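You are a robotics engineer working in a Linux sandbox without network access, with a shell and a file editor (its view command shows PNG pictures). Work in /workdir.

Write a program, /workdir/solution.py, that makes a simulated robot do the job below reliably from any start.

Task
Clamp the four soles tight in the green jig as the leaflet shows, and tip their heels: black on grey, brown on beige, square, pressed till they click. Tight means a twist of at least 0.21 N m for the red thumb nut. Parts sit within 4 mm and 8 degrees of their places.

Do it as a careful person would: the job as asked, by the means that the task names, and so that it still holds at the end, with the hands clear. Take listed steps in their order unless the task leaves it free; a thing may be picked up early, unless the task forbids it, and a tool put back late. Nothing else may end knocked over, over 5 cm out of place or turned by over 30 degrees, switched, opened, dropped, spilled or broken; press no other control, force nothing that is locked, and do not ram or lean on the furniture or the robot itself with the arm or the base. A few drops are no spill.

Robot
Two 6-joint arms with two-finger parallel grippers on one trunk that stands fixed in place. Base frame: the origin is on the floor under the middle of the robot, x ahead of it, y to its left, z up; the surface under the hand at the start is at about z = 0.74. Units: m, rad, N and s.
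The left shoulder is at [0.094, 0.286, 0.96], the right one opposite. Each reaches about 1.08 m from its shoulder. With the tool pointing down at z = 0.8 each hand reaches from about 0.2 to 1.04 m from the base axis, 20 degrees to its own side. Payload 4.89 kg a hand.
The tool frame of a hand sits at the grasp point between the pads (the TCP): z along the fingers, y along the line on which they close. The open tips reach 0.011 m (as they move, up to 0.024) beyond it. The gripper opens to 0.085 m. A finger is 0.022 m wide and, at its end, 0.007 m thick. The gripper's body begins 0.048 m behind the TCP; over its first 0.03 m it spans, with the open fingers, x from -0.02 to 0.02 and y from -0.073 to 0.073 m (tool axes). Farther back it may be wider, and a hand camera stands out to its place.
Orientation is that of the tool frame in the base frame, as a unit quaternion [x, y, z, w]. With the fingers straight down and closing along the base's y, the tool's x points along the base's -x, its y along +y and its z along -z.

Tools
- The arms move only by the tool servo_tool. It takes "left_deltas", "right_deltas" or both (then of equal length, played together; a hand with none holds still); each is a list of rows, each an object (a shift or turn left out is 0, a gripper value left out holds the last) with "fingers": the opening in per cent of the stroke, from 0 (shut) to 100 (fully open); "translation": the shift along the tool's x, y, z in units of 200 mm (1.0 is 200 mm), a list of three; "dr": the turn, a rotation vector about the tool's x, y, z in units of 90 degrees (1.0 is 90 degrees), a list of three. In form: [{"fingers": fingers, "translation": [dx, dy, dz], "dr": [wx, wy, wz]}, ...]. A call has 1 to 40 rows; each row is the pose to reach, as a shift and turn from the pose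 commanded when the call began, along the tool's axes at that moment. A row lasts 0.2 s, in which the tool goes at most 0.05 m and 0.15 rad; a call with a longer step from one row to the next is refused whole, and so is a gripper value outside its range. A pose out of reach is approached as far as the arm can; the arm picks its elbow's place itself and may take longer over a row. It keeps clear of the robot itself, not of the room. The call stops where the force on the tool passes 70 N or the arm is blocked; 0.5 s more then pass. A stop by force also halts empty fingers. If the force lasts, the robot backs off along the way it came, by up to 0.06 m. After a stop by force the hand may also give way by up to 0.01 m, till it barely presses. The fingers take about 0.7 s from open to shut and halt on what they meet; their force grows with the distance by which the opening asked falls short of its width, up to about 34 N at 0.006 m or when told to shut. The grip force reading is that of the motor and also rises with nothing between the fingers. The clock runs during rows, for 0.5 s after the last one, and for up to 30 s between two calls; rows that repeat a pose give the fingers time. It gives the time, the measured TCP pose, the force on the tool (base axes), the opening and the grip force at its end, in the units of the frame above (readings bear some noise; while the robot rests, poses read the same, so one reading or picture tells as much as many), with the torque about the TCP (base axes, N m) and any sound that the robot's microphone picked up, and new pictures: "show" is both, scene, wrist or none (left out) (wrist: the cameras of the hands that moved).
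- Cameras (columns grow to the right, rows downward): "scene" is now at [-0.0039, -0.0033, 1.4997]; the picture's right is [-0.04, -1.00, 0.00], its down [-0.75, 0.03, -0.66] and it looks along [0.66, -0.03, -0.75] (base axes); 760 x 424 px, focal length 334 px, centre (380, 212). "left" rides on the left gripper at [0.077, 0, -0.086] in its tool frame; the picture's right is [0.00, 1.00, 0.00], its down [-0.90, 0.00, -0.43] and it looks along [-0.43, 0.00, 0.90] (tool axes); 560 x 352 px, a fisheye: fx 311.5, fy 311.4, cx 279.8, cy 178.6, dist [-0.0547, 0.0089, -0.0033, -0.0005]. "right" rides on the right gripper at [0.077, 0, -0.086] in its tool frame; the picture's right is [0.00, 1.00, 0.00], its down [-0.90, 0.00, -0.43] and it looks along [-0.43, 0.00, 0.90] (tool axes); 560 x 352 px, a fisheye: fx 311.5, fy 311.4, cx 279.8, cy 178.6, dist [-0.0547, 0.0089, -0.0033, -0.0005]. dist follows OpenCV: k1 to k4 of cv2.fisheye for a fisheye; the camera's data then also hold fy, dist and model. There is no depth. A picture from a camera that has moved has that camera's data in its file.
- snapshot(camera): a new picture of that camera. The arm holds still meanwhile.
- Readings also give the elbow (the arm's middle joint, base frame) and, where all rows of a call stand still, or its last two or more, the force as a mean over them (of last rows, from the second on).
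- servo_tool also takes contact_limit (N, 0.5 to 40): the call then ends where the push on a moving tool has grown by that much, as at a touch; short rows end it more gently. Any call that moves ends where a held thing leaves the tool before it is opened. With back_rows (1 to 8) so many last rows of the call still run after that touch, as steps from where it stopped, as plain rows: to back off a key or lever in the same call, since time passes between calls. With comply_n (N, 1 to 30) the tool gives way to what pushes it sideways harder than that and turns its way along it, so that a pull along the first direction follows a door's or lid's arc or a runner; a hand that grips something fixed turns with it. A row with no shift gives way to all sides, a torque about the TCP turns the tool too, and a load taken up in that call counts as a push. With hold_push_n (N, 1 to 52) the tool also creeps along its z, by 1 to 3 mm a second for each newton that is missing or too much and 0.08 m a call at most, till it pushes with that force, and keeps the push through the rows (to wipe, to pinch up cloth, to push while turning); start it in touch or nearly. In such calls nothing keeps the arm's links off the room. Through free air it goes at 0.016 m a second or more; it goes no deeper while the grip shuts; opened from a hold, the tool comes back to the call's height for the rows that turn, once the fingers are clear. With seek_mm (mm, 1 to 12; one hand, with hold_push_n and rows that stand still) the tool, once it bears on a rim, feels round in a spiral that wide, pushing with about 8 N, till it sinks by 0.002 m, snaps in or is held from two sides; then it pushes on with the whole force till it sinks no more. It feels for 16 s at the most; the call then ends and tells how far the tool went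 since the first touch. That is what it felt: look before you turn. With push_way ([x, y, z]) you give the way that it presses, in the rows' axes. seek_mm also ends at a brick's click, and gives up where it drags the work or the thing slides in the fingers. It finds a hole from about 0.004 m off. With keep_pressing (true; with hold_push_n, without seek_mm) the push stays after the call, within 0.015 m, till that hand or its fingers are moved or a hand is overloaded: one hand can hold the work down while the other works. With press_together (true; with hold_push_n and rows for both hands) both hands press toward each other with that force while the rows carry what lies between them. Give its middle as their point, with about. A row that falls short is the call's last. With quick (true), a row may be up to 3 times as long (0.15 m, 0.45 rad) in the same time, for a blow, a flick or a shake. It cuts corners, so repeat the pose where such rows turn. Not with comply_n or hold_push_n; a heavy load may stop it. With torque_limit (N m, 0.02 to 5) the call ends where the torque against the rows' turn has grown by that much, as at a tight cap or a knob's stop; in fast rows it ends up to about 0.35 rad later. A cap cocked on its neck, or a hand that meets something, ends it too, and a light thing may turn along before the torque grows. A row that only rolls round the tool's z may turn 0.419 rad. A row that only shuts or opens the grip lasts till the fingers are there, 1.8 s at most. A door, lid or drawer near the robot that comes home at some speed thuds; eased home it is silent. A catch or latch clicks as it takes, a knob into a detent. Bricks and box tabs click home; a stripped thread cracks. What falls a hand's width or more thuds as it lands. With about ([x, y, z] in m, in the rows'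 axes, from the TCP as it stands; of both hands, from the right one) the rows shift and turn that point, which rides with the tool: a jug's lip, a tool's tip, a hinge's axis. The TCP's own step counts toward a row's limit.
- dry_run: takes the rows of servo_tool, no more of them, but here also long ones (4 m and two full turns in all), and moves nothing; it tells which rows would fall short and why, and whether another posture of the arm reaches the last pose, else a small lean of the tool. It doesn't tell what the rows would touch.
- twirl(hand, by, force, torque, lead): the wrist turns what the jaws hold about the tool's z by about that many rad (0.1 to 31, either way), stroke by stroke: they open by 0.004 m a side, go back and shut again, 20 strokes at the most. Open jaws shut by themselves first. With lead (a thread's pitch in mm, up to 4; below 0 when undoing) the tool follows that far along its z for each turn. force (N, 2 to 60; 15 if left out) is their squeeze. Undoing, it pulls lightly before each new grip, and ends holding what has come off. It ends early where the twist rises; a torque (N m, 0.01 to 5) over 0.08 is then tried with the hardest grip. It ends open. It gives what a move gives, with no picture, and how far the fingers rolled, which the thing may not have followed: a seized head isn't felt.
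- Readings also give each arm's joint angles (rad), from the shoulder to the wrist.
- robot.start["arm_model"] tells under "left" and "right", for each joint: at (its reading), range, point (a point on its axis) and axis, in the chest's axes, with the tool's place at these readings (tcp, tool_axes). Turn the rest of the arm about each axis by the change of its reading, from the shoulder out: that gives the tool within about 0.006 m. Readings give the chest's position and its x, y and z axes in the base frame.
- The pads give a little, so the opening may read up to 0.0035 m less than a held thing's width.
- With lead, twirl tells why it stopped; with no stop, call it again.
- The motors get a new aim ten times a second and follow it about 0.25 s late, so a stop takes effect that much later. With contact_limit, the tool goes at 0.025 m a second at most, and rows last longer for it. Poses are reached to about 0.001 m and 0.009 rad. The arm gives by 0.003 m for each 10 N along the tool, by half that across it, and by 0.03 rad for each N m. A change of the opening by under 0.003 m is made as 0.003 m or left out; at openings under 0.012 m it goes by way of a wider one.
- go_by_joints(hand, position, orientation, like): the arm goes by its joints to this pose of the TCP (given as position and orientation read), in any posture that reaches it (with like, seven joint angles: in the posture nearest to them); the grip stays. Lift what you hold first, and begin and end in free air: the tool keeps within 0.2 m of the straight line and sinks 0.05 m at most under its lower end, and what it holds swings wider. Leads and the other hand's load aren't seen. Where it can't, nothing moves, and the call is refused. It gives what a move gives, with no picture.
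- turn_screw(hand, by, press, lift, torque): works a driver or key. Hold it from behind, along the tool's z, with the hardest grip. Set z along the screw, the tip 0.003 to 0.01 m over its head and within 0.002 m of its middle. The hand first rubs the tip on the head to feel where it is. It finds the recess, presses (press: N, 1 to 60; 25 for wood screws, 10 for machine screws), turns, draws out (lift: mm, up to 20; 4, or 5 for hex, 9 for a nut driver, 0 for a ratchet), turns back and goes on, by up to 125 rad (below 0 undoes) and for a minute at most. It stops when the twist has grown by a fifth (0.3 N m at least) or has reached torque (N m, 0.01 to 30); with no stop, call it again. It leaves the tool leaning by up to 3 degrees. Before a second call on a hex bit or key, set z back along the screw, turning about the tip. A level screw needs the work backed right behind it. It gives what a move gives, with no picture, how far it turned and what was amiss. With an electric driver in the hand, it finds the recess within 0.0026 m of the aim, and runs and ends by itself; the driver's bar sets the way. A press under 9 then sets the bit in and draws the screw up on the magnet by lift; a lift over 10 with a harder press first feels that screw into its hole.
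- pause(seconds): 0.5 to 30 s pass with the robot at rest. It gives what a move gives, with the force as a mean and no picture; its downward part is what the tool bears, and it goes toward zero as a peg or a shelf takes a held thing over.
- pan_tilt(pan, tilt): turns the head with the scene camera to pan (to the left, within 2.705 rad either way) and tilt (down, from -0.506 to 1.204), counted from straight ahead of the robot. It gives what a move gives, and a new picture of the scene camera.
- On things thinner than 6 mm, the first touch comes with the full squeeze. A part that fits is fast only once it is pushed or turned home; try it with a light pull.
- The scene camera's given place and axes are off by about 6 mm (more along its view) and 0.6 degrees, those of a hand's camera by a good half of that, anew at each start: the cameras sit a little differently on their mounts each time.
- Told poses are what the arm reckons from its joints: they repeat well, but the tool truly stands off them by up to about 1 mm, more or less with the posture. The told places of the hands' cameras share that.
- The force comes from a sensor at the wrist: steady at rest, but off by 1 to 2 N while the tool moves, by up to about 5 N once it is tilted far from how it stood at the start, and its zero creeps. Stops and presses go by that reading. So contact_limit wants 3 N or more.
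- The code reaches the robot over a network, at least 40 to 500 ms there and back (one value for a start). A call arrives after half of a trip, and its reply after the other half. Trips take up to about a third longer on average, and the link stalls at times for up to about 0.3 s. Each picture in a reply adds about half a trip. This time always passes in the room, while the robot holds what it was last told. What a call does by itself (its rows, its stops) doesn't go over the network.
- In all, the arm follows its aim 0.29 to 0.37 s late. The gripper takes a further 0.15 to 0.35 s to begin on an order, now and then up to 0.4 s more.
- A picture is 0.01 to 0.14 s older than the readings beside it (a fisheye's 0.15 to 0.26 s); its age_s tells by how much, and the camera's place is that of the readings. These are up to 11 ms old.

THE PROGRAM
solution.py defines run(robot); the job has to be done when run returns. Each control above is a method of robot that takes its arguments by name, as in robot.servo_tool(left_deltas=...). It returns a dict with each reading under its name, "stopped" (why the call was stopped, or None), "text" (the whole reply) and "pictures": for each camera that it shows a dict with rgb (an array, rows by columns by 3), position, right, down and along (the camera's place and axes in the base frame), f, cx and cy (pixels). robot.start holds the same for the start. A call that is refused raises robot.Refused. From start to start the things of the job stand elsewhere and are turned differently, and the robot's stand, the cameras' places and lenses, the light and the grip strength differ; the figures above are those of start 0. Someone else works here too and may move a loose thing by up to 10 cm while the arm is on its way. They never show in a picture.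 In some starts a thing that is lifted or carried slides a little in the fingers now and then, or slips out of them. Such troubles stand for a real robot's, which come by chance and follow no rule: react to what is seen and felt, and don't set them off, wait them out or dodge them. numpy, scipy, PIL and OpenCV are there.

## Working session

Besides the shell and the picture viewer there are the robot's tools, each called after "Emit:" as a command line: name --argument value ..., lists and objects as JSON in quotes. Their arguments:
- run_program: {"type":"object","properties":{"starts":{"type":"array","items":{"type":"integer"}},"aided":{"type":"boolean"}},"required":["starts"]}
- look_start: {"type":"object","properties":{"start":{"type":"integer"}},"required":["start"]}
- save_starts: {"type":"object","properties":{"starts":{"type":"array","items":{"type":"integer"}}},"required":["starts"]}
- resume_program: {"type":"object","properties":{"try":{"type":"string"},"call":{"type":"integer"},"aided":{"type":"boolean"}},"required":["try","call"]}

Start 0 reads:
t: 0.0
left_position: [0.5555, 0.4093, 1.092]
left_orientation: [0.0, 1.0, 0.0, 0.0]
left_contact_force: [0.0, 0.0, 0.0]
left_wrist_torque: [0.0, 0.0, 0.0]
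left_gripper_width: 0.0853
left_grasp_force: 0.0
left_joint angles: [-0.251, -0.026, 0.0, 1.728, 1.7, 1.571, -0.253]
left_elbow: [0.0509, 0.4101, 1.385]
right_position: [0.6809, -0.2119, 1.0247]
right_orientation: [0.0, 1.0, 0.0, 0.0]
right_contact_force: [0.0, 0.0, 0.0]
right_wrist_torque: [0.0, 0.0, 0.0]
right_gripper_width: 0.0853
right_grasp_force: 0.1
right_joint angles: [0.117, 0.384, 0.0, 1.412, 1.796, 1.571, 0.117]
right_elbow: [0.2171, -0.3939, 1.3541]
chest position: [0.0001, 0.0001, 0.9599]
chest axes: [[1.0, 0.0, 0.0], [0.0, 1.0, 0.0], [0.0, 0.0, 1.0]]
head pan, tilt: [-0.04, 0.846]
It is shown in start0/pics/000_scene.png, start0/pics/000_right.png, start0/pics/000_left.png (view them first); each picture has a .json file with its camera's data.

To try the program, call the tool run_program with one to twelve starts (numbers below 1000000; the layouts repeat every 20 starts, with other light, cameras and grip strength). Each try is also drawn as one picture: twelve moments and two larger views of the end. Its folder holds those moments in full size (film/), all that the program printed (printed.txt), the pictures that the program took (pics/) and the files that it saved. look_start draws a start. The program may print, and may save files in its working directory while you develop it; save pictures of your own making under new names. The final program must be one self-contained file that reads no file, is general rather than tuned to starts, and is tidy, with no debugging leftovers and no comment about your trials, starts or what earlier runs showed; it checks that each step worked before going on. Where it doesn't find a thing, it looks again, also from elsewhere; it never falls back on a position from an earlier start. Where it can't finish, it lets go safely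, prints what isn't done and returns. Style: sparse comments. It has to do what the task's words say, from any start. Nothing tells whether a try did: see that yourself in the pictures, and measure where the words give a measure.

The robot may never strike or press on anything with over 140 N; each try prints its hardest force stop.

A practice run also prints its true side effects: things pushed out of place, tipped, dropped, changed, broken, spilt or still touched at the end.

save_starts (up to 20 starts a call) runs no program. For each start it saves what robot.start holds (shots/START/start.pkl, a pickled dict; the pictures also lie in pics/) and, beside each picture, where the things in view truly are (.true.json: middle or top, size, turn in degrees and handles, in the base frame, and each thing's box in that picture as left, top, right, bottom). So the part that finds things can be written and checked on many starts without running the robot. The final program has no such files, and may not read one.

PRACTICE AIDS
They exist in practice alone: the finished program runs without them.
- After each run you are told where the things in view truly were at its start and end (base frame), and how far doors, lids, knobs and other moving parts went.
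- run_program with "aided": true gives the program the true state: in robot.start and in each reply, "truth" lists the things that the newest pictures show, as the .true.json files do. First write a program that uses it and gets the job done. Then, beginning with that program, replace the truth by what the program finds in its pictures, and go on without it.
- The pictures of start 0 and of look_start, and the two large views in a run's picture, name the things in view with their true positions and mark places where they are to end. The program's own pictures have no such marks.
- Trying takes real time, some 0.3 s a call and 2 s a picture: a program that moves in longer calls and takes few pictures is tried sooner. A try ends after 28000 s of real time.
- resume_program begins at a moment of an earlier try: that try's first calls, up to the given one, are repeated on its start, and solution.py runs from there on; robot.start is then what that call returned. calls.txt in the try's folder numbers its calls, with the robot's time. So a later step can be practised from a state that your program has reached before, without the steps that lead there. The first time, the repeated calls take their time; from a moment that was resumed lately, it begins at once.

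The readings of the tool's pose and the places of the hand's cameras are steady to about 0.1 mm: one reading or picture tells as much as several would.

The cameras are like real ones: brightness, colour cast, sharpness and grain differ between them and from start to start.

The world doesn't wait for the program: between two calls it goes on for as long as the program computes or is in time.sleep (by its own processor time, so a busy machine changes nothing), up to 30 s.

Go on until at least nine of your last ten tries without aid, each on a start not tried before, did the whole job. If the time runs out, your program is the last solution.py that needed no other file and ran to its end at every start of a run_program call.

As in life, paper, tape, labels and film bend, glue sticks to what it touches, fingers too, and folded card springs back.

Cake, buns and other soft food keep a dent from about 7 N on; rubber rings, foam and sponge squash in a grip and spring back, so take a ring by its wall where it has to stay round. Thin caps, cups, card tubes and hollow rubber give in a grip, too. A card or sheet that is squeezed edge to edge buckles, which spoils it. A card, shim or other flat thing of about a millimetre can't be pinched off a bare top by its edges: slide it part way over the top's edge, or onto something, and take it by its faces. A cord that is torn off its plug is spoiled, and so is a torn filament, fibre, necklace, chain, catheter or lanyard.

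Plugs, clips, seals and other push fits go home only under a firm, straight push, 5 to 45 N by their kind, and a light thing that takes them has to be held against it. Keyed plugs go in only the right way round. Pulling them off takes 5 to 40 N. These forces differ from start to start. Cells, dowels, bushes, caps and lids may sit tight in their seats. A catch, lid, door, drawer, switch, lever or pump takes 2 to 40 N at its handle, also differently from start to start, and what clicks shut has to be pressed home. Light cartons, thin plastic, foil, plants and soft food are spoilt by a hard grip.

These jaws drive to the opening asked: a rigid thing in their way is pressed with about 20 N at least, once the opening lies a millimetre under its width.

```bash
cd /workdir; ls -laR . | head -50; cat start0/pics/*.json; nproc; free -g
```

```text
.:
total 16
drwxr-xr-x  4 agent agent 4096 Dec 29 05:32 .
drwxr-xr-x 22 root  root  4096 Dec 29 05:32 ..
drwxr-xr-x  2 agent agent 4096 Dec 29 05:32 pics
drwxr-xr-x  3 agent agent 4096 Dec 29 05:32 start0

./pics:
total 8
drwxr-xr-x 2 agent agent 4096 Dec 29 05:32 .
drwxr-xr-x 4 agent agent 4096 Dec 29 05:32 ..

./start0:
total 12
drwxr-xr-x 3 agent agent 4096 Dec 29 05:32 .
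drwxr-xr-x 4 agent agent 4096 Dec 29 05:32 ..
drwxr-xr-x 2 agent agent 4096 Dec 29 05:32 pics

./start0/pics:
total 960
drwxr-xr-x 2 agent agent   4096 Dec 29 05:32 .
drwxr-xr-x 3 agent agent   4096 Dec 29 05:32 ..
-rw-r--r-- 1 agent agent    273 Jan  1  1970 000_left.json
-rw-r--r-- 1 agent agent 296097 Jan  1  1970 000_left.png
-rw-r--r-- 1 agent agent    270 Jan  1  1970 000_right.json
-rw-r--r-- 1 agent agent 256133 Jan  1  1970 000_right.png
-rw-r--r-- 1 agent agent    201 Jan  1  1970 000_scene.json
-rw-r--r-- 1 agent agent 401622 Jan  1  1970 000_scene.png
{"position": [0.4788, 0.4095, 1.1778], "right": [0.0006, 1.0, -0.0006], "down": [0.903, -0.0003, 0.4295], "along": [0.4295, -0.0008, -0.903], "f": 311.5, "cx": 279.8, "cy": 178.6, "fy": 311.4, "dist": [-0.0547, 0.0089, -0.0033, -0.0005], "model": "fisheye", "age_s": 0.178}{"position": [0.6044, -0.2125, 1.1108], "right": [0.0001, 1.0, -0.0002], "down": [0.9031, 0.0, 0.4294], "along": [0.4294, -0.0002, -0.9031], "f": 311.5, "cx": 279.8, "cy": 178.6, "fy": 311.4, "dist": [-0.0547, 0.0089, -0.0033, -0.0005], "model": "fisheye", "age_s": 0.2}{"position": [-0.0039, -0.0033, 1.4997], "right": [-0.0397, -0.9992, 0.0], "down": [-0.7487, 0.0297, -0.6622], "along": [0.6617, -0.0263, -0.7493], "f": 334.1, "cx": 380.0, "cy": 212.0, "age_s": 0.047}2
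               total        used        free      shared  buff/cache   available
Mem:               3           0           3           0           0           3
Swap:              0           0           0
```

View /workdir/start0/pics/000_scene.png

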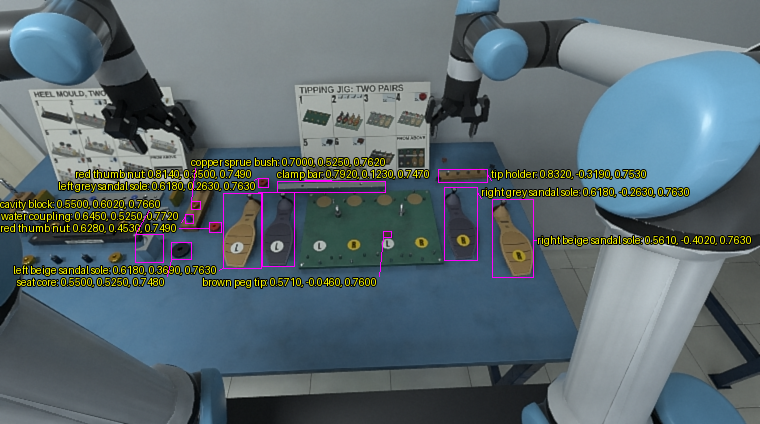

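View /workdir/start0/pics/000_right.png

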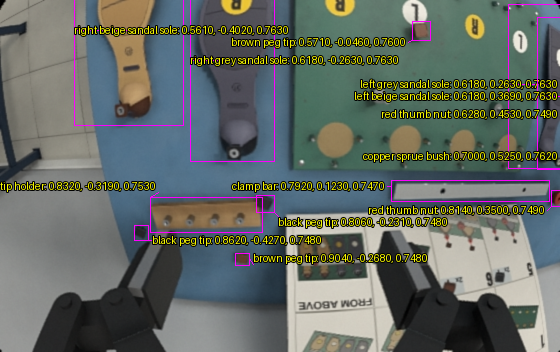

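View /workdir/start0/pics/000_left.png

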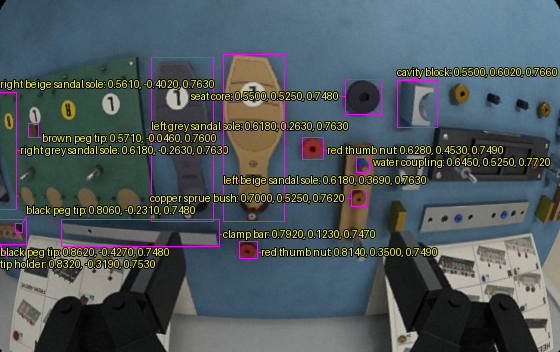

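Emit:
save_starts --starts '[0,1,2,3,4,5,6,7,8,9,10,11,12,13,14,15,16,17,18,19]'

```text
shots/0: start.pkl, pics/000_scene.true.json, pics/000_right.true.json, pics/000_left.true.json
shots/1: start.pkl, pics/000_scene.true.json, pics/000_right.true.json, pics/000_left.true.json
shots/2: start.pkl, pics/000_scene.true.json, pics/000_right.true.json, pics/000_left.true.json
shots/3: start.pkl, pics/000_scene.true.json, pics/000_right.true.json, pics/000_left.true.json
shots/4: start.pkl, pics/000_scene.true.json, pics/000_right.true.json, pics/000_left.true.json
shots/5: start.pkl, pics/000_scene.true.json, pics/000_right.true.json, pics/000_left.true.json
shots/6: start.pkl, pics/000_scene.true.json, pics/000_right.true.json, pics/000_left.true.json
shots/7: start.pkl, pics/000_scene.true.json, pics/000_right.true.json, pics/000_left.true.json
shots/8: start.pkl, pics/000_scene.true.json, pics/000_right.true.json, pics/000_left.true.json
shots/9: start.pkl, pics/000_scene.true.json, pics/000_right.true.json, pics/000_left.true.json
shots/10: start.pkl, pics/000_scene.true.json, pics/000_right.true.json, pics/000_left.true.json
shots/11: start.pkl, pics/000_scene.true.json, pics/000_right.true.json, pics/000_left.true.json
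shots/12: start.pkl, pics/000_scene.true.json, pics/000_right.true.json, pics/000_left.true.json
shots/13: start.pkl, pics/000_scene.true.json, pics/000_right.true.json, pics/000_left.true.json
shots/14: start.pkl, pics/000_scene.true.json, pics/000_right.true.json, pics/000_left.true.json
shots/15: start.pkl, pics/000_scene.true.json, pics/000_right.true.json, pics/000_left.true.json
shots/16: start.pkl, pics/000_scene.true.json, pics/000_right.true.json, pics/000_left.true.json
shots/17: start.pkl, pics/000_scene.true.json, pics/000_right.true.json, pics/000_left.true.json
shots/18: start.pkl, pics/000_scene.true.json, pics/000_right.true.json, pics/000_left.true.json
shots/19: start.pkl, pics/000_scene.true.json, pics/000_right.true.json, pics/000_left.true.json
```

```bash
cd /workdir; ls -R shots/0; cat shots/0/pics/*.true.json; python3 -c "
import pickle
d=pickle.load(open('shots/0/start.pkl','rb'))
for k,v in d.items():
    if k=='pictures':
        for c,p in v.items():
            print(c,{a:(b.shape if hasattr(b,'shape') and a=='rgb' else b) for a,b in p.items()})
    else: print(k,repr(v))
"; python3 -V; pip list 2>/dev/null
```

```text
shots/0:
pics
start.pkl

shots/0/pics:
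000_left.json
000_left.png
000_left.true.json
000_right.json
000_right.png
000_right.true.json
000_scene.json
000_scene.png
000_scene.true.json
{"time_s": 0.0, "things": [{"name": "left grey sandal sole", "centre": [0.618, 0.263, 0.763], "size": [0.251, 0.085, 0.046], "yaw": -178.0, "tilt": 0, "foot_top_z": [0.74, 0.786], "box": [151, 57, 213, 221]}, {"name": "right grey sandal sole", "centre": [0.618, -0.263, 0.763], "size": [0.251, 0.085, 0.046], "yaw": 179.0, "tilt": 0, "foot_top_z": [0.74, 0.786], "box": [-26, 92, 16, 209]}, {"name": "left beige sandal sole", "centre": [0.618, 0.369, 0.763], "size": [0.251, 0.085, 0.046], "yaw": 179.0, "tilt": 0, "foot_top_z": [0.74, 0.786], "box": [223, 54, 284, 221]}, {"name": "right beige sandal sole", "centre": [0.561, -0.402, 0.763], "size": [0.251, 0.085, 0.046], "yaw": 180.0, "tilt": 0, "foot_top_z": [0.74, 0.786], "box": [-51, 74, -10, 184]}, {"name": "clamp bar", "centre": [0.792, 0.123, 0.747], "size": [0.35, 0.024, 0.014], "yaw": 90.0, "tilt": 0, "foot_top_z": [0.74, 0.754], "box": [61, 219, 219, 246]}, {"name": "red thumb nut", "centre": [0.814, 0.35, 0.749], "size": [0.03, 0.03, 0.019], "yaw": -23.0, "tilt": 0, "foot_top_z": [0.74, 0.759], "box": [239, 241, 257, 258]}, {"name": "red thumb nut", "centre": [0.628, 0.453, 0.749], "size": [0.03, 0.03, 0.019], "yaw": 167.0, "tilt": 0, "foot_top_z": [0.74, 0.759], "box": [302, 137, 323, 159]}, {"name": "black peg tip", "centre": [0.806, -0.231, 0.748], "size": [0.018, 0.018, 0.017], "yaw": 64.0, "tilt": 0, "foot_top_z": [0.74, 0.757], "box": [15, 223, 22, 232]}, {"name": "black peg tip", "centre": [0.862, -0.427, 0.748], "size": [0.018, 0.018, 0.017], "yaw": -114.0, "tilt": 0, "foot_top_z": [0.74, 0.757], "box": [-12, 234, -6, 242]}, {"name": "brown peg tip", "centre": [0.904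, -0.268, 0.748], "size": [0.018, 0.018, 0.017], "yaw": -102.0, "tilt": 0, "foot_top_z": [0.74, 0.757]}, {"name": "brown peg tip", "centre": [0.571, -0.046, 0.76], "size": [0.018, 0.018, 0.017], "yaw": 11.0, "tilt": 0, "foot_top_z": [0.752, 0.769], "box": [28, 123, 38, 137]}, {"name": "tip holder", "centre": [0.832, -0.319, 0.753], "size": [0.16, 0.04, 0.026], "yaw": -86.0, "tilt": 0, "foot_top_z": [0.74, 0.766], "box": [-11, 219, 26, 244]}, {"name": "water coupling", "centre": [0.645, 0.525, 0.772], "size": [0.017, 0.017, 0.035], "yaw": 90.0, "tilt": 0, "foot_top_z": [0.755, 0.79], "box": [356, 157, 369, 172]}, {"name": "seat core", "centre": [0.55, 0.525, 0.748], "size": [0.048, 0.048, 0.016], "yaw": -90.0, "tilt": 0, "foot_top_z": [0.74, 0.757], "box": [345, 79, 381, 114]}, {"name": "copper sprue bush", "centre": [0.7, 0.525, 0.762], "size": [0.022, 0.022, 0.033], "yaw": -90.0, "tilt": 0, "foot_top_z": [0.746, 0.779], "box": [351, 189, 366, 206]}, {"name": "cavity block", "centre": [0.55, 0.602, 0.766], "size": [0.029, 0.054, 0.052], "yaw": -90.0, "tilt": 0, "foot_top_z": [0.74, 0.792], "box": [397, 80, 437, 127]}]}{"time_s": 0.0, "things": [{"name": "left grey sandal sole", "centre": [0.618, 0.263, 0.763], "size": [0.251, 0.085, 0.046], "yaw": -178.0, "tilt": 0, "foot_top_z": [0.74, 0.786], "box": [508, 4, 586, 168]}, {"name": "right grey sandal sole", "centre": [0.618, -0.263, 0.763], "size": [0.251, 0.085, 0.046], "yaw": 179.0, "tilt": 0, "foot_top_z": [0.74, 0.786], "box": [190, -40, 274, 161]}, {"name": "left beige sandal sole", "centre": [0.618, 0.369, 0.763], "size": [0.251, 0.085, 0.046], "yaw": 179.0, "tilt": 0, "foot_top_z": [0.74, 0.786], "box": [537, 17, 607, 169]}, {"name": "right beige sandal sole", "centre": [0.561, -0.402, 0.763], "size": [0.251, 0.085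, 0.046], "yaw": 180.0, "tilt": 0, "foot_top_z": [0.74, 0.786], "box": [74, -70, 183, 125]}, {"name": "clamp bar", "centre": [0.792, 0.123, 0.747], "size": [0.35, 0.024, 0.014], "yaw": 90.0, "tilt": 0, "foot_top_z": [0.74, 0.754], "box": [391, 180, 549, 201]}, {"name": "red thumb nut", "centre": [0.814, 0.35, 0.749], "size": [0.03, 0.03, 0.019], "yaw": -23.0, "tilt": 0, "foot_top_z": [0.74, 0.759], "box": [551, 190, 563, 206]}, {"name": "red thumb nut", "centre": [0.628, 0.453, 0.749], "size": [0.03, 0.03, 0.019], "yaw": 167.0, "tilt": 0, "foot_top_z": [0.74, 0.759], "box": [591, 107, 603, 126]}, {"name": "black peg tip", "centre": [0.806, -0.231, 0.748], "size": [0.018, 0.018, 0.017], "yaw": 64.0, "tilt": 0, "foot_top_z": [0.74, 0.757], "box": [256, 195, 274, 212]}, {"name": "black peg tip", "centre": [0.862, -0.427, 0.748], "size": [0.018, 0.018, 0.017], "yaw": -114.0, "tilt": 0, "foot_top_z": [0.74, 0.757], "box": [134, 225, 148, 240]}, {"name": "brown peg tip", "centre": [0.904, -0.268, 0.748], "size": [0.018, 0.018, 0.017], "yaw": -102.0, "tilt": 0, "foot_top_z": [0.74, 0.757], "box": [235, 253, 249, 265]}, {"name": "brown peg tip", "centre": [0.571, -0.046, 0.76], "size": [0.018, 0.018, 0.017], "yaw": 11.0, "tilt": 0, "foot_top_z": [0.752, 0.769], "box": [412, 21, 430, 40]}, {"name": "tip holder", "centre": [0.832, -0.319, 0.753], "size": [0.16, 0.04, 0.026], "yaw": -86.0, "tilt": 0, "foot_top_z": [0.74, 0.766], "box": [150, 197, 262, 232]}, {"name": "water coupling", "centre": [0.645, 0.525, 0.772], "size": [0.017, 0.017, 0.035], "yaw": 90.0, "tilt": 0, "foot_top_z": [0.755, 0.79]}, {"name": "seat core", "centre": [0.55, 0.525, 0.748], "size": [0.048, 0.048, 0.016], "yaw": -90.0, "tilt": 0, "foot_top_z": [0.74, 0.757]}, {"name": "copper sprue bush", "centre": [0.7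, 0.525, 0.762], "size": [0.022, 0.022, 0.033], "yaw": -90.0, "tilt": 0, "foot_top_z": [0.746, 0.779], "box": [604, 148, 610, 160]}, {"name": "cavity block", "centre": [0.55, 0.602, 0.766], "size": [0.029, 0.054, 0.052], "yaw": -90.0, "tilt": 0, "foot_top_z": [0.74, 0.792]}]}{"time_s": 0.0, "things": [{"name": "left grey sandal sole", "centre": [0.618, 0.263, 0.763], "size": [0.251, 0.085, 0.046], "yaw": -178.0, "tilt": 0, "foot_top_z": [0.74, 0.786], "box": [262, 192, 294, 266]}, {"name": "right grey sandal sole", "centre": [0.618, -0.263, 0.763], "size": [0.251, 0.085, 0.046], "yaw": 179.0, "tilt": 0, "foot_top_z": [0.74, 0.786], "box": [444, 187, 477, 260]}, {"name": "left beige sandal sole", "centre": [0.618, 0.369, 0.763], "size": [0.251, 0.085, 0.046], "yaw": 179.0, "tilt": 0, "foot_top_z": [0.74, 0.786], "box": [223, 193, 261, 268]}, {"name": "right beige sandal sole", "centre": [0.561, -0.402, 0.763], "size": [0.251, 0.085, 0.046], "yaw": 180.0, "tilt": 0, "foot_top_z": [0.74, 0.786], "box": [492, 199, 533, 277]}, {"name": "clamp bar", "centre": [0.792, 0.123, 0.747], "size": [0.35, 0.024, 0.014], "yaw": 90.0, "tilt": 0, "foot_top_z": [0.74, 0.754], "box": [277, 181, 385, 192]}, {"name": "red thumb nut", "centre": [0.814, 0.35, 0.749], "size": [0.03, 0.03, 0.019], "yaw": -23.0, "tilt": 0, "foot_top_z": [0.74, 0.759], "box": [258, 178, 268, 187]}, {"name": "red thumb nut", "centre": [0.628, 0.453, 0.749], "size": [0.03, 0.03, 0.019], "yaw": 167.0, "tilt": 0, "foot_top_z": [0.74, 0.759], "box": [209, 222, 221, 232]}, {"name": "black peg tip", "centre": [0.806, -0.231, 0.748], "size": [0.018, 0.018, 0.017], "yaw": 64.0, "tilt": 0, "foot_top_z": [0.74, 0.757]}, {"name": "black peg tip", "centre": [0.862, -0.427, 0.748], "size": [0.018, 0.018, 0.017], "yaw": -114.0, "tilt":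 0, "foot_top_z": [0.74, 0.757]}, {"name": "brown peg tip", "centre": [0.904, -0.268, 0.748], "size": [0.018, 0.018, 0.017], "yaw": -102.0, "tilt": 0, "foot_top_z": [0.74, 0.757]}, {"name": "brown peg tip", "centre": [0.571, -0.046, 0.76], "size": [0.018, 0.018, 0.017], "yaw": 11.0, "tilt": 0, "foot_top_z": [0.752, 0.769], "box": [383, 231, 391, 237]}, {"name": "tip holder", "centre": [0.832, -0.319, 0.753], "size": [0.16, 0.04, 0.026], "yaw": -86.0, "tilt": 0, "foot_top_z": [0.74, 0.766], "box": [438, 169, 487, 182]}, {"name": "water coupling", "centre": [0.645, 0.525, 0.772], "size": [0.017, 0.017, 0.035], "yaw": 90.0, "tilt": 0, "foot_top_z": [0.755, 0.79], "box": [185, 214, 193, 223]}, {"name": "seat core", "centre": [0.55, 0.525, 0.748], "size": [0.048, 0.048, 0.016], "yaw": -90.0, "tilt": 0, "foot_top_z": [0.74, 0.757], "box": [171, 242, 191, 259]}, {"name": "copper sprue bush", "centre": [0.7, 0.525, 0.762], "size": [0.022, 0.022, 0.033], "yaw": -90.0, "tilt": 0, "foot_top_z": [0.746, 0.779], "box": [191, 201, 200, 209]}, {"name": "cavity block", "centre": [0.55, 0.602, 0.766], "size": [0.029, 0.054, 0.052], "yaw": -90.0, "tilt": 0, "foot_top_z": [0.74, 0.792], "box": [135, 234, 163, 262]}]}stopped None
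text 't: 0.0\nleft_position: [0.5555, 0.4093, 1.092]\nleft_orientation: [0.0, 1.0, 0.0, 0.0]\nleft_contact_force: [0.0, 0.0, 0.0]\nleft_wrist_torque: [0.0, 0.0, 0.0]\nleft_gripper_width: 0.0853\nleft_grasp_force: 0.0\nleft_joint angles: [-0.251, -0.026, 0.0, 1.728, 1.7, 1.571, -0.253]\nleft_elbow: [0.0509, 0.4101, 1.385]\nright_position: [0.6809, -0.2119, 1.0247]\nright_orientation: [0.0, 1.0, 0.0, 0.0]\nright_contact_force: [0.0, 0.0, 0.0]\nright_wrist_torque: [0.0, 0.0, 0.0]\nright_gripper_width: 0.0853\nright_grasp_force: 0.1\nright_joint angles: [0.117, 0.384, 0.0, 1.412, 1.796, 1.571, 0.117]\nright_elbow: [0.2171, -0.3939, 1.3541]\nchest position: [0.0001, 0.0001, 0.9599]\nchest axes: [[1.0, 0.0, 0.0], [0.0, 1.0, 0.0], [0.0, 0.0, 1.0]]\nhead pan, tilt: [-0.04, 0.846]'
t 0.0
left_position [0.5555, 0.4093, 1.092]
left_orientation [0.0, 1.0, 0.0, 0.0]
left_contact_force [0.0, 0.0, 0.0]
left_wrist_torque [0.0, 0.0, 0.0]
left_gripper_width 0.0853
left_grasp_force 0.0
left_joint angles [-0.251, -0.026, 0.0, 1.728, 1.7, 1.571, -0.253]
left_elbow [0.0509, 0.4101, 1.385]
right_position [0.6809, -0.2119, 1.0247]
right_orientation [0.0, 1.0, 0.0, 0.0]
right_contact_force [0.0, 0.0, 0.0]
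right_wrist_torque [0.0, 0.0, 0.0]
right_gripper_width 0.0853
right_grasp_force 0.1
right_joint angles [0.117, 0.384, 0.0, 1.412, 1.796, 1.571, 0.117]
right_elbow [0.2171, -0.3939, 1.3541]
chest position [0.0001, 0.0001, 0.9599]
chest axes [[1.0, 0.0, 0.0], [0.0, 1.0, 0.0], [0.0, 0.0, 1.0]]
head pan, tilt [-0.04, 0.846]
scene {'position': array([-0.0039, -0.0033,  1.4997]), 'right': array([-0.0397, -0.9992,  0.    ]), 'down': array([-0.7487,  0.0297, -0.6622]), 'along': array([ 0.6617, -0.0263, -0.7493]), 'f': 334.1, 'cx': 380.0, 'cy': 212.0, 'age_s': 0.047, 'rgb': (424, 760, 3)}
right {'position': array([ 0.6044, -0.2125,  1.1108]), 'right': array([ 1.e-04,  1.e+00, -2.e-04]), 'down': array([0.9031, 0.    , 0.4294]), 'along': array([ 4.294e-01, -2.000e-04, -9.031e-01]), 'f': 311.5, 'cx': 279.8, 'cy': 178.6, 'fy': 311.4, 'dist': array([-0.0547,  0.0089, -0.0033, -0.0005]), 'model': 'fisheye', 'age_s': 0.2, 'rgb': (352, 560, 3)}
left {'position': array([0.4788, 0.4095, 1.1778]), 'right': array([ 6.e-04,  1.e+00, -6.e-04]), 'down': array([ 9.030e-01, -3.000e-04,  4.295e-01]), 'along': array([ 4.295e-01, -8.000e-04, -9.030e-01]), 'f': 311.5, 'cx': 279.8, 'cy': 178.6, 'fy': 311.4, 'dist': array([-0.0547,  0.0089, -0.0033, -0.0005]), 'model': 'fisheye', 'age_s': 0.178, 'rgb': (352, 560, 3)}
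arm_model {'left': {'at': [-0.25203, -0.02688, 0.0, 1.72735, 1.6996, 1.5708, -0.2522], 'range': [[-2.96706, 2.96706], [-1.65806, 1.95477], [0.0, 0.0], [0.03491, 2.86234], [-1.15192, 4.76475], [-2.96706, 2.96706], [-3.05433, 3.05433]], 'point': [[0.06, 0.42, 0.0], [0.0944, 0.2864, 0.0], [0.0944, 0.2864, 0.0], [0.0507, 0.4104, 0.4248], [0.4271, 0.5073, 0.3742], [0.4588, 0.3843, 0.3742], [0.5555, 0.4092, 0.2741]], 'axis': [[0.0, 0.0, -1.0], [-0.2493, 0.9684, 0.0], [0.0, 0.0, 0.0], [-0.2493, 0.9684, 0.0], [0.2493, -0.9684, 0.0], [0.9684, 0.2493, -0.0008], [0.0008, 0.0003, 1.0]], 'slides': [False, False, False, False, False, False, False], 'tcp': [0.5554, 0.4091, 0.1321], 'tool_axes': [[-1.0, 0.0003, 0.0008], [0.0003, 1.0, -0.0003], [-0.0008, -0.0003, -1.0]]}, 'right': {'at': [0.11729, 0.38327, 0.0, 1.41249, 1.79525, 1.57062, 0.11694], 'range': [[-2.96706, 2.96706], [-1.65806, 1.95477], [0.0, 0.0], [0.03491, 2.86234], [-1.15192, 4.76475], [-2.96706, 2.96706], [-3.05433, 3.05433]], 'point': [[0.06, -0.42, 0.0], [0.0439, -0.2829, 0.0], [0.0439, -0.2829, 0.0], [0.217, -0.3945, 0.3942], [0.5965, -0.3497, 0.3067], [0.5817, -0.2236, 0.3067], [0.6809, -0.2119, 0.2067]], 'axis': [[0.0, 0.0, 1.0], [-0.117, 0.9931, 0.0], [0.0, 0.0, 0.0], [-0.117, 0.9931, 0.0], [0.117, -0.9931, 0.0], [-0.9931, -0.117, 0.0006], [-0.0006, 0.0001, -1.0]], 'slides': [False, False, False, False, False, False, False], 'tcp': [0.6809, -0.2119, 0.0646], 'tool_axes': [[-1.0, -0.0002, 0.0006], [-0.0002, 1.0, 0.0001], [-0.0006, 0.0001, -1.0]]}}
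Python 3.13.15
```

```bash
cd /workdir; python3 -c "
import numpy, scipy, cv2, PIL; print(numpy.__version__, scipy.__version__, cv2.__version__, PIL.__version__)
import importlib
for m in ['matplotlib','torch','sklearn','skimage','numba','mujoco']:
    try: importlib.import_module(m); print(m,'ok')
    except Exception as e: print(m,'no')
"
mkdir -p v
python3 -c "
import cv2,numpy as np
for k in range(4):
    ims=[cv2.imread(f'shots/{i}/pics/000_scene.png') for i in range(k*6,min(20,k*6+6))]
    while len(ims)<6: ims.append(np.zeros_like(ims[0]))
    cv2.imwrite(f'v/m{k}.png',np.vstack([np.hstack(ims[i:i+2]) for i in (0,2,4)]))
im=cv2.imread('shots/0/pics/000_scene.png')
cv2.imwrite('v/a.png',cv2.resize(im[70:290,200:560],None,fx=4,fy=4,interpolation=cv2.INTER_CUBIC))
"
```

```text
2.3.5 1.16.1 4.12.0 12.3.0
matplotlib no
torch no
sklearn no
skimage no
numba no
mujoco ok
```

View /workdir/v/a.png

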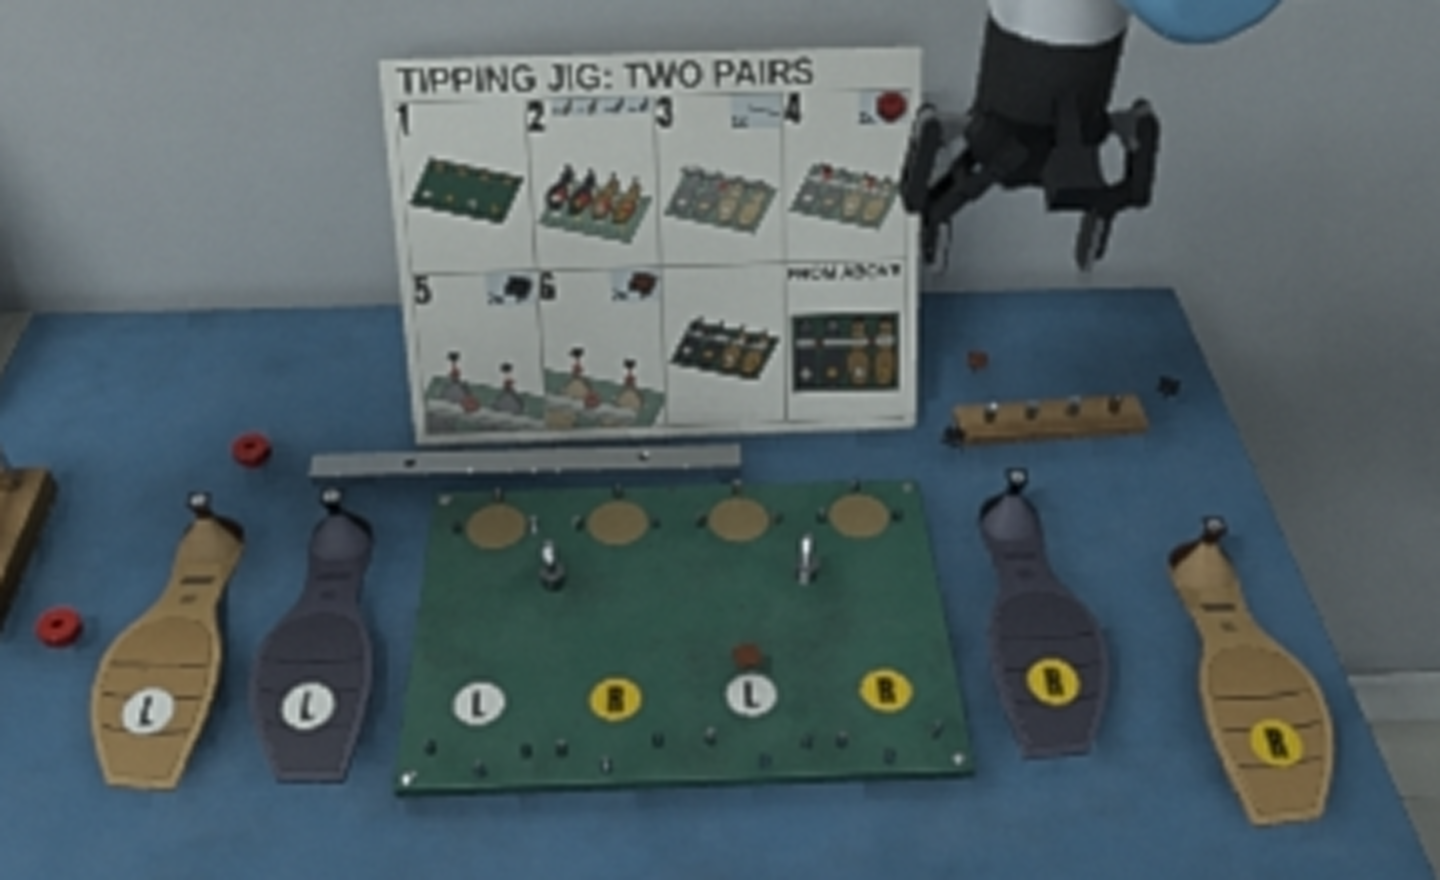

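View /workdir/v/m0.png

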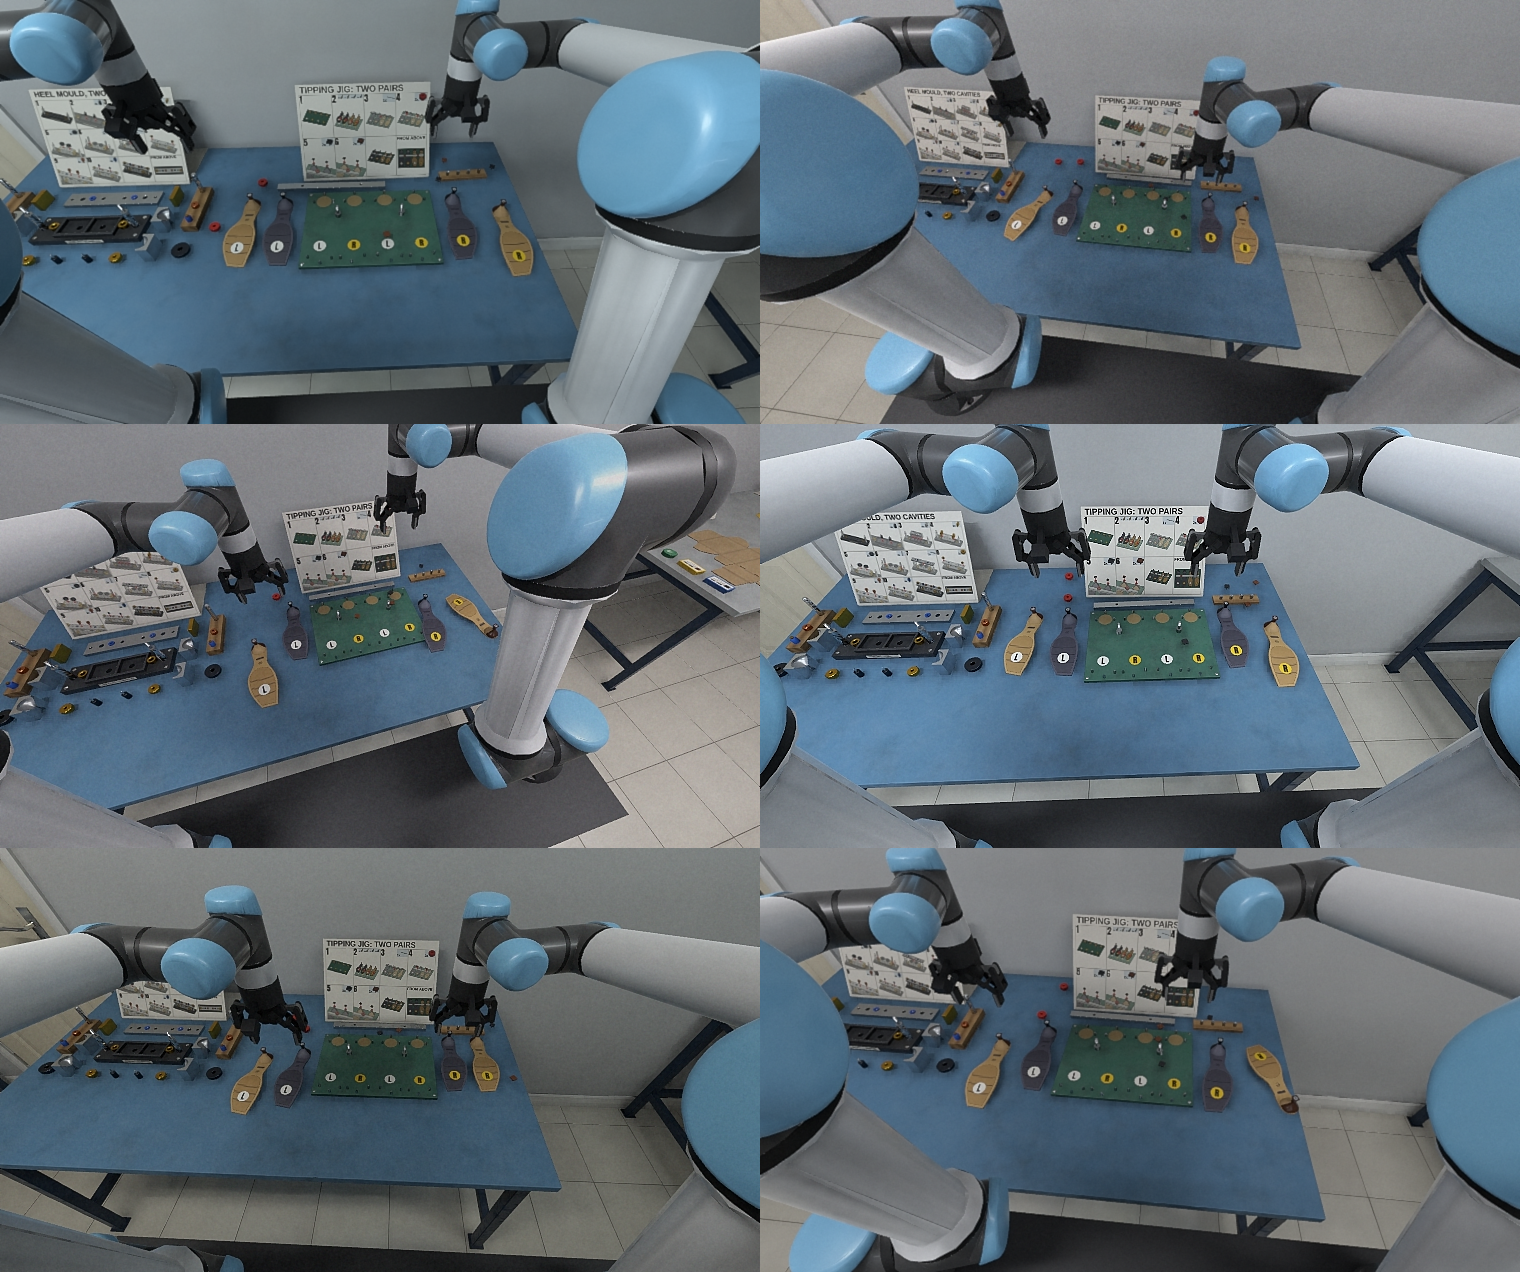

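```bash
cd /workdir; cat > summ.py <<'E'
import json,pickle,glob,sys
for i in range(20):
    th={}
    for c in ('scene','left','right'):
        for t in json.load(open(f'shots/{i}/pics/000_{c}.true.json'))['things']:
            th[(t['name'],tuple(t['centre']))]=t
    d=pickle.load(open(f'shots/{i}/start.pkl','rb'))
    print('---',i,d['left_position'],d['right_position'],d['head pan, tilt'],d['chest position'])
    s=''
    for (n,c),t in th.items():
        if any(k in n for k in ('sole','bar','nut','tip','jig')):
            s+=f"{n.replace(' sandal sole','').replace(' peg','').replace('red thumb ','')}:({c[0]:.3f},{c[1]:.3f},{c[2]:.3f}) {t['yaw']:.0f} t{t['tilt']}; "
    print(s)
E
python3 summ.py
```

```text
--- 0 [0.5555, 0.4093, 1.092] [0.6809, -0.2119, 1.0247] [-0.04, 0.846] [0.0001, 0.0001, 0.9599]
left grey:(0.618,0.263,0.763) -178 t0; right grey:(0.618,-0.263,0.763) 179 t0; left beige:(0.618,0.369,0.763) 179 t0; right beige:(0.561,-0.402,0.763) 180 t0; clamp bar:(0.792,0.123,0.747) 90 t0; nut:(0.814,0.350,0.749) -23 t0; nut:(0.628,0.453,0.749) 167 t0; black tip:(0.806,-0.231,0.748) 64 t0; black tip:(0.862,-0.427,0.748) -114 t0; brown tip:(0.904,-0.268,0.748) -102 t0; brown tip:(0.571,-0.046,0.760) 11 t0; tip holder:(0.832,-0.319,0.753) -86 t0; 
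--- 1 [0.5743, 0.3877, 1.0992] [0.5541, -0.0856, 1.0014] [0.122, 0.853] [0.0, -0.0, 0.9601]
left grey:(0.624,0.363,0.763) 179 t0; right grey:(0.611,-0.161,0.763) 179 t0; left beige:(0.585,0.500,0.763) 163 t0; right beige:(0.581,-0.276,0.763) 175 t0; clamp bar:(0.809,0.079,0.747) -91 t0; nut:(0.879,0.485,0.749) -140 t0; nut:(0.888,0.388,0.749) -25 t0; black tip:(0.694,0.002,0.760) -5 t0; black tip:(0.612,-0.066,0.760) 38 t0; brown tip:(0.771,0.065,0.748) -88 t0; brown tip:(0.747,-0.343,0.748) 85 t0; tip holder:(0.805,-0.215,0.753) -90 t0; 
--- 2 [0.5448, 0.1313, 1.0221] [0.6694, -0.2727, 1.076] [-0.279, 0.915] [-0.0, -0.0001, 0.9598]
left grey:(0.649,0.110,0.763) 180 t0; right grey:(0.549,-0.376,0.764) 171 t2; left beige:(0.504,0.226,0.763) -173 t0; right beige:(0.547,-0.537,0.763) 18 t0; clamp bar:(0.795,-0.136,0.747) -91 t0; nut:(0.841,0.164,0.749) -71 t0; nut:(0.959,0.165,0.749) 54 t0; black tip:(0.865,-0.461,0.748) 152 t0; black tip:(0.727,-0.275,0.760) 26 t0; brown tip:(0.641,-0.120,0.760) 159 t0; brown tip:(0.671,-0.264,0.760) -8 t0; tipping leaflet:(0.936,-0.147,0.873) -91 t0; 
--- 3 [0.5382, 0.1569, 1.0903] [0.5301, -0.1816, 1.0891] [-0.024, 0.855] [0.0, 0.0, 0.9601]
left grey:(0.631,0.213,0.763) -180 t0; right grey:(0.641,-0.312,0.763) 180 t0; left beige:(0.639,0.343,0.763) 172 t0; right beige:(0.569,-0.444,0.763) 175 t0; clamp bar:(0.791,-0.040,0.747) -89 t0; nut:(0.952,0.238,0.749) 81 t0; nut:(0.829,0.229,0.749) 104 t0; black tip:(0.602,-0.157,0.760) 102 t0; black tip:(0.869,-0.347,0.748) 81 t0; brown tip:(0.772,-0.398,0.748) 6 t0; brown tip:(0.887,-0.459,0.748) 27 t0; 
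--- 4 [0.4993, 0.2546, 1.0505] [0.5788, -0.1557, 1.0229] [0.04, 0.801] [-0.0, -0.0, 0.9602]
left grey:(0.658,0.316,0.763) 174 t0; right grey:(0.741,-0.207,0.763) -180 t0; left beige:(0.629,0.440,0.763) 175 t0; right beige:(0.743,-0.311,0.763) -179 t0; clamp bar:(0.912,0.047,0.747) -90 t0; nut:(0.881,0.322,0.749) -95 t0; nut:(0.942,0.387,0.749) -87 t0; black tip:(0.869,0.044,0.748) -61 t0; black tip:(0.933,-0.381,0.748) -28 t0; brown tip:(0.887,-0.026,0.748) 65 t0; brown tip:(0.668,-0.393,0.748) 117 t0; tip holder:(0.905,-0.265,0.753) -90 t0; 
--- 5 [0.5312, 0.4138, 1.0271] [0.5588, -0.0456, 1.0558] [0.082, 0.864] [0.0001, -0.0001, 0.9599]
left grey:(0.618,0.363,0.763) -178 t0; right grey:(0.595,-0.167,0.763) 175 t0; left beige:(0.548,0.494,0.763) -179 t0; right beige:(0.606,-0.320,0.763) 20 t0; clamp bar:(0.806,0.137,0.747) -91 t0; nut:(0.947,0.369,0.749) -80 t0; nut:(0.790,0.406,0.749) 94 t0; black tip:(0.605,-0.004,0.760) -104 t0; black tip:(0.833,-0.154,0.748) -100 t0; brown tip:(0.704,0.012,0.760) -128 t0; brown tip:(0.772,0.008,0.748) 123 t0; 
--- 6 [0.6152, 0.3276, 1.1045] [0.6356, -0.1472, 1.0102] [0.021, 0.846] [0.0001, 0.0001, 0.9601]
left grey:(0.571,0.260,0.763) -179 t0; right grey:(0.668,-0.263,0.763) 179 t0; left beige:(0.665,0.368,0.763) 179 t0; right beige:(0.666,-0.372,0.763) 179 t0; clamp bar:(0.850,0.000,0.747) -90 t0; nut:(0.651,0.457,0.749) 31 t0; nut:(0.883,0.402,0.749) 120 t0; black tip:(0.713,-0.073,0.760) 75 t0; black tip:(0.854,-0.200,0.748) 110 t0; brown tip:(0.776,0.143,0.760) 66 t0; brown tip:(0.634,-0.445,0.748) -79 t0; tip holder:(0.855,-0.315,0.753) -90 t0; tipping leaflet:(0.980,0.007,0.873) -90 t0; 
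--- 7 [0.6744, 0.298, 1.0336] [0.5197, -0.2119, 1.1006] [-0.126, 0.887] [-0.0002, 0.0002, 0.9599]
left grey:(0.618,0.213,0.763) -178 t0; right grey:(0.618,-0.313,0.763) 179 t0; left beige:(0.592,0.342,0.763) 172 t0; right beige:(0.608,-0.422,0.763) 178 t0; clamp bar:(0.802,-0.060,0.747) -92 t0; nut:(0.786,0.229,0.749) -131 t0; nut:(0.830,0.300,0.749) -76 t0; black tip:(0.791,-0.250,0.748) 117 t0; black tip:(0.719,-0.104,0.760) -144 t0; brown tip:(0.776,-0.511,0.748) -64 t0; brown tip:(0.848,-0.286,0.748) 42 t0; 
--- 8 [0.5348, 0.288, 1.0536] [0.5257, -0.1942, 1.0875] [0.051, 0.843] [0.0, -0.0001, 0.9601]
left grey:(0.536,0.297,0.763) 7 t0; right grey:(0.639,-0.209,0.763) 0 t0; left beige:(0.661,0.464,0.763) -169 t0; right beige:(0.681,-0.326,0.763) 172 t0; clamp bar:(0.844,0.056,0.747) -88 t0; nut:(0.942,0.451,0.749) -72 t0; nut:(1.001,0.358,0.749) -81 t0; black tip:(0.924,-0.307,0.748) 146 t0; black tip:(0.815,-0.150,0.748) 43 t0; brown tip:(0.921,-0.356,0.748) 92 t0; brown tip:(0.881,-0.347,0.748) -136 t0; 
--- 9 [0.689, 0.3619, 1.0172] [0.5353, -0.1671, 1.0911] [-0.18, 0.857] [-0.0002, -0.0, 0.9599]
left grey:(0.609,0.217,0.763) 179 t0; right grey:(0.599,-0.319,0.763) 173 t0; left beige:(0.859,0.354,0.763) -12 t0; right beige:(0.544,-0.485,0.763) 13 t0; clamp bar:(0.798,-0.047,0.747) -91 t0; nut:(0.773,0.181,0.749) 108 t0; nut:(0.833,0.248,0.749) 4 t0; black tip:(0.832,-0.188,0.752) 174 t130; black tip:(0.741,-0.198,0.760) -156 t0; brown tip:(0.682,-0.059,0.760) -121 t0; brown tip:(0.853,-0.449,0.748) 79 t0; 
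--- 10 [0.6781, 0.2301, 1.016] [0.601, -0.2631, 1.0049] [-0.148, 0.862] [0.0002, 0.0001, 0.9601]
left grey:(0.618,0.213,0.763) -178 t0; right grey:(0.636,-0.336,0.763) 178 t0; left beige:(0.618,0.319,0.763) 179 t0; right beige:(0.556,-0.462,0.763) 170 t0; clamp bar:(0.806,-0.046,0.747) -89 t0; nut:(0.650,0.410,0.749) 24 t0; nut:(0.834,0.276,0.749) -54 t0; black tip:(0.772,-0.215,0.748) 52 t0; black tip:(0.875,-0.389,0.748) 127 t0; brown tip:(0.856,-0.461,0.748) -115 t0; brown tip:(0.814,-0.183,0.762) -178 t0; tip holder:(0.805,-0.365,0.753) -90 t0; 
--- 11 [0.601, 0.3225, 1.0998] [0.5544, -0.0849, 1.0721] [0.199, 0.836] [0.0001, 0.0002, 0.96]
left grey:(0.701,0.365,0.763) -179 t0; right grey:(0.696,-0.164,0.763) 179 t0; left beige:(0.740,0.508,0.763) 1 t0; right beige:(0.718,-0.268,0.763) -179 t0; clamp bar:(0.902,0.132,0.747) -92 t0; nut:(0.902,0.400,0.749) 18 t0; nut:(0.899,0.341,0.749) 84 t0; black tip:(0.910,0.098,0.762) 8 t0; black tip:(0.987,-0.242,0.748) -3 t0; brown tip:(0.846,0.061,0.760) -127 t0; brown tip:(0.749,-0.344,0.748) -119 t0; 
--- 12 [0.4984, 0.5611, 1.0335] [0.4743, 0.0181, 1.107] [0.185, 0.846] [-0.0001, -0.0, 0.9601]
left grey:(0.718,0.413,0.763) -178 t0; right grey:(0.718,-0.113,0.763) 179 t0; left beige:(0.718,0.519,0.763) 179 t0; right beige:(0.638,-0.249,0.763) 177 t0; clamp bar:(0.900,0.150,0.747) -90 t0; nut:(0.964,0.457,0.749) -153 t0; nut:(0.726,0.599,0.749) 90 t0; black tip:(0.809,0.071,0.760) -97 t0; black tip:(0.739,0.161,0.760) -86 t0; brown tip:(0.954,-0.099,0.748) -128 t0; brown tip:(0.669,-0.002,0.760) 158 t0; brass thumb nut:(0.630,0.840,0.749) 90 t0; 
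--- 13 [0.4952, 0.3719, 1.0717] [0.6872, -0.2231, 1.0044] [0.019, 0.819] [-0.0001, -0.0, 0.9601]
left grey:(0.613,0.339,0.763) 178 t0; right grey:(0.608,-0.207,0.763) 177 t0; left beige:(0.698,0.463,0.763) 5 t0; right beige:(0.632,-0.351,0.763) -5 t0; clamp bar:(0.851,0.032,0.747) -90 t0; nut:(0.888,0.412,0.749) 134 t0; nut:(0.884,0.353,0.749) 95 t0; black tip:(0.831,-0.370,0.748) 59 t0; black tip:(0.840,-0.059,0.762) 136 t0; brown tip:(0.931,-0.196,0.760) -25 t0; brown tip:(0.881,-0.287,0.748) -85 t0; tip holder:(0.919,-0.268,0.753) -102 t0; tipping leaflet:(0.987,0.050,0.873) -90 t0; 
--- 14 [0.6993, 0.3566, 1.0385] [0.5296, -0.183, 1.0147] [-0.098, 0.845] [0.0001, -0.0002, 0.96]
left grey:(0.618,0.213,0.763) -178 t0; right grey:(0.609,-0.315,0.763) 177 t0; left beige:(0.604,0.351,0.763) -164 t0; right beige:(0.624,-0.452,0.763) 4 t0; clamp bar:(0.800,-0.050,0.747) -90 t0; nut:(0.870,0.397,0.749) 43 t0; nut:(0.907,0.225,0.749) 144 t0; black tip:(0.714,-0.148,0.760) -174 t0; black tip:(0.592,-0.199,0.760) -58 t0; brown tip:(0.810,-0.069,0.762) 79 t0; brown tip:(0.858,-0.420,0.748) -126 t0; 
--- 15 [0.6683, 0.2615, 1.0752] [0.5309, -0.181, 1.0697] [-0.216, 0.904] [-0.0001, -0.0, 0.96]
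left grey:(0.591,0.128,0.763) 173 t0; right grey:(0.609,-0.407,0.763) 178 t0; left beige:(0.566,0.265,0.763) 1 t0; right beige:(0.553,-0.525,0.763) 177 t0; clamp bar:(0.797,-0.082,0.747) 95 t0; nut:(0.897,0.159,0.749) 134 t0; nut:(0.805,0.279,0.749) 90 t0; black tip:(0.671,-0.197,0.760) 153 t0; black tip:(0.727,-0.224,0.760) 96 t0; brown tip:(0.901,-0.534,0.748) -34 t0; brown tip:(0.777,-0.283,0.748) 178 t0; 
--- 16 [0.5186, 0.2129, 1.0537] [0.5311, -0.1777, 1.0664] [-0.068, 0.799] [0.0, 0.0002, 0.96]
left grey:(0.709,0.218,0.763) 180 t0; right grey:(0.722,-0.305,0.763) 179 t0; left beige:(0.725,0.349,0.763) 6 t0; right beige:(0.722,-0.423,0.763) -174 t0; clamp bar:(0.900,-0.032,0.747) -89 t0; nut:(1.004,0.270,0.749) -75 t0; nut:(0.967,0.209,0.749) 154 t0; black tip:(0.959,-0.476,0.748) 153 t0; black tip:(0.914,-0.410,0.760) -147 t0; brown tip:(0.893,-0.507,0.748) 64 t0; brown tip:(0.853,-0.107,0.760) 130 t0; 
--- 17 [0.5029, 0.4069, 1.1033] [0.5511, -0.0992, 1.0334] [0.077, 0.852] [0.0, 0.0, 0.9599]
left grey:(0.620,0.319,0.763) 179 t0; right grey:(0.606,-0.212,0.763) 179 t0; left beige:(0.575,0.447,0.763) 176 t0; right beige:(0.557,-0.347,0.763) 179 t0; clamp bar:(0.801,0.074,0.747) -87 t0; nut:(0.782,0.396,0.749) 11 t0; nut:(0.893,0.466,0.749) -102 t0; black tip:(0.861,-0.394,0.748) -47 t0; black tip:(0.854,-0.289,0.748) 4 t0; brown tip:(0.810,-0.037,0.762) -19 t0; brown tip:(0.599,0.015,0.760) 132 t0; tip holder:(0.805,-0.265,0.753) -90 t0; 
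--- 18 [0.5034, 0.2476, 1.0996] [0.5794, -0.1528, 1.0976] [-0.08, 0.901] [0.0001, -0.0, 0.9601]
left grey:(0.594,0.214,0.763) -178 t0; right grey:(0.618,-0.313,0.763) 179 t0; left beige:(0.514,0.369,0.763) -3 t0; right beige:(0.507,-0.442,0.763) 3 t0; clamp bar:(0.801,-0.037,0.747) -91 t0; nut:(0.911,0.211,0.749) -138 t0; nut:(0.766,0.280,0.749) 25 t0; black tip:(0.717,-0.137,0.760) 93 t0; black tip:(0.665,-0.121,0.760) -12 t0; brown tip:(0.869,-0.403,0.748) -34 t0; brown tip:(0.815,-0.244,0.748) -46 t0; 
--- 19 [0.5219, 0.2049, 1.0947] [0.6075, -0.248, 1.0731] [-0.003, 0.864] [0.0, 0.0001, 0.9599]
left grey:(0.668,0.213,0.763) -178 t0; right grey:(0.633,-0.314,0.763) 179 t0; left beige:(0.578,0.355,0.763) -178 t0; right beige:(0.583,-0.442,0.763) -172 t0; clamp bar:(0.845,-0.008,0.747) -92 t0; nut:(0.760,0.353,0.749) 29 t0; nut:(0.898,0.248,0.749) 128 t0; black tip:(0.732,-0.046,0.760) -151 t0; black tip:(0.811,-0.496,0.760) -62 t0; brown tip:(0.807,-0.341,0.748) -147 t0; brown tip:(0.780,-0.147,0.760) 60 t0; tip holder:(0.808,-0.426,0.753) -97 t0; 
```

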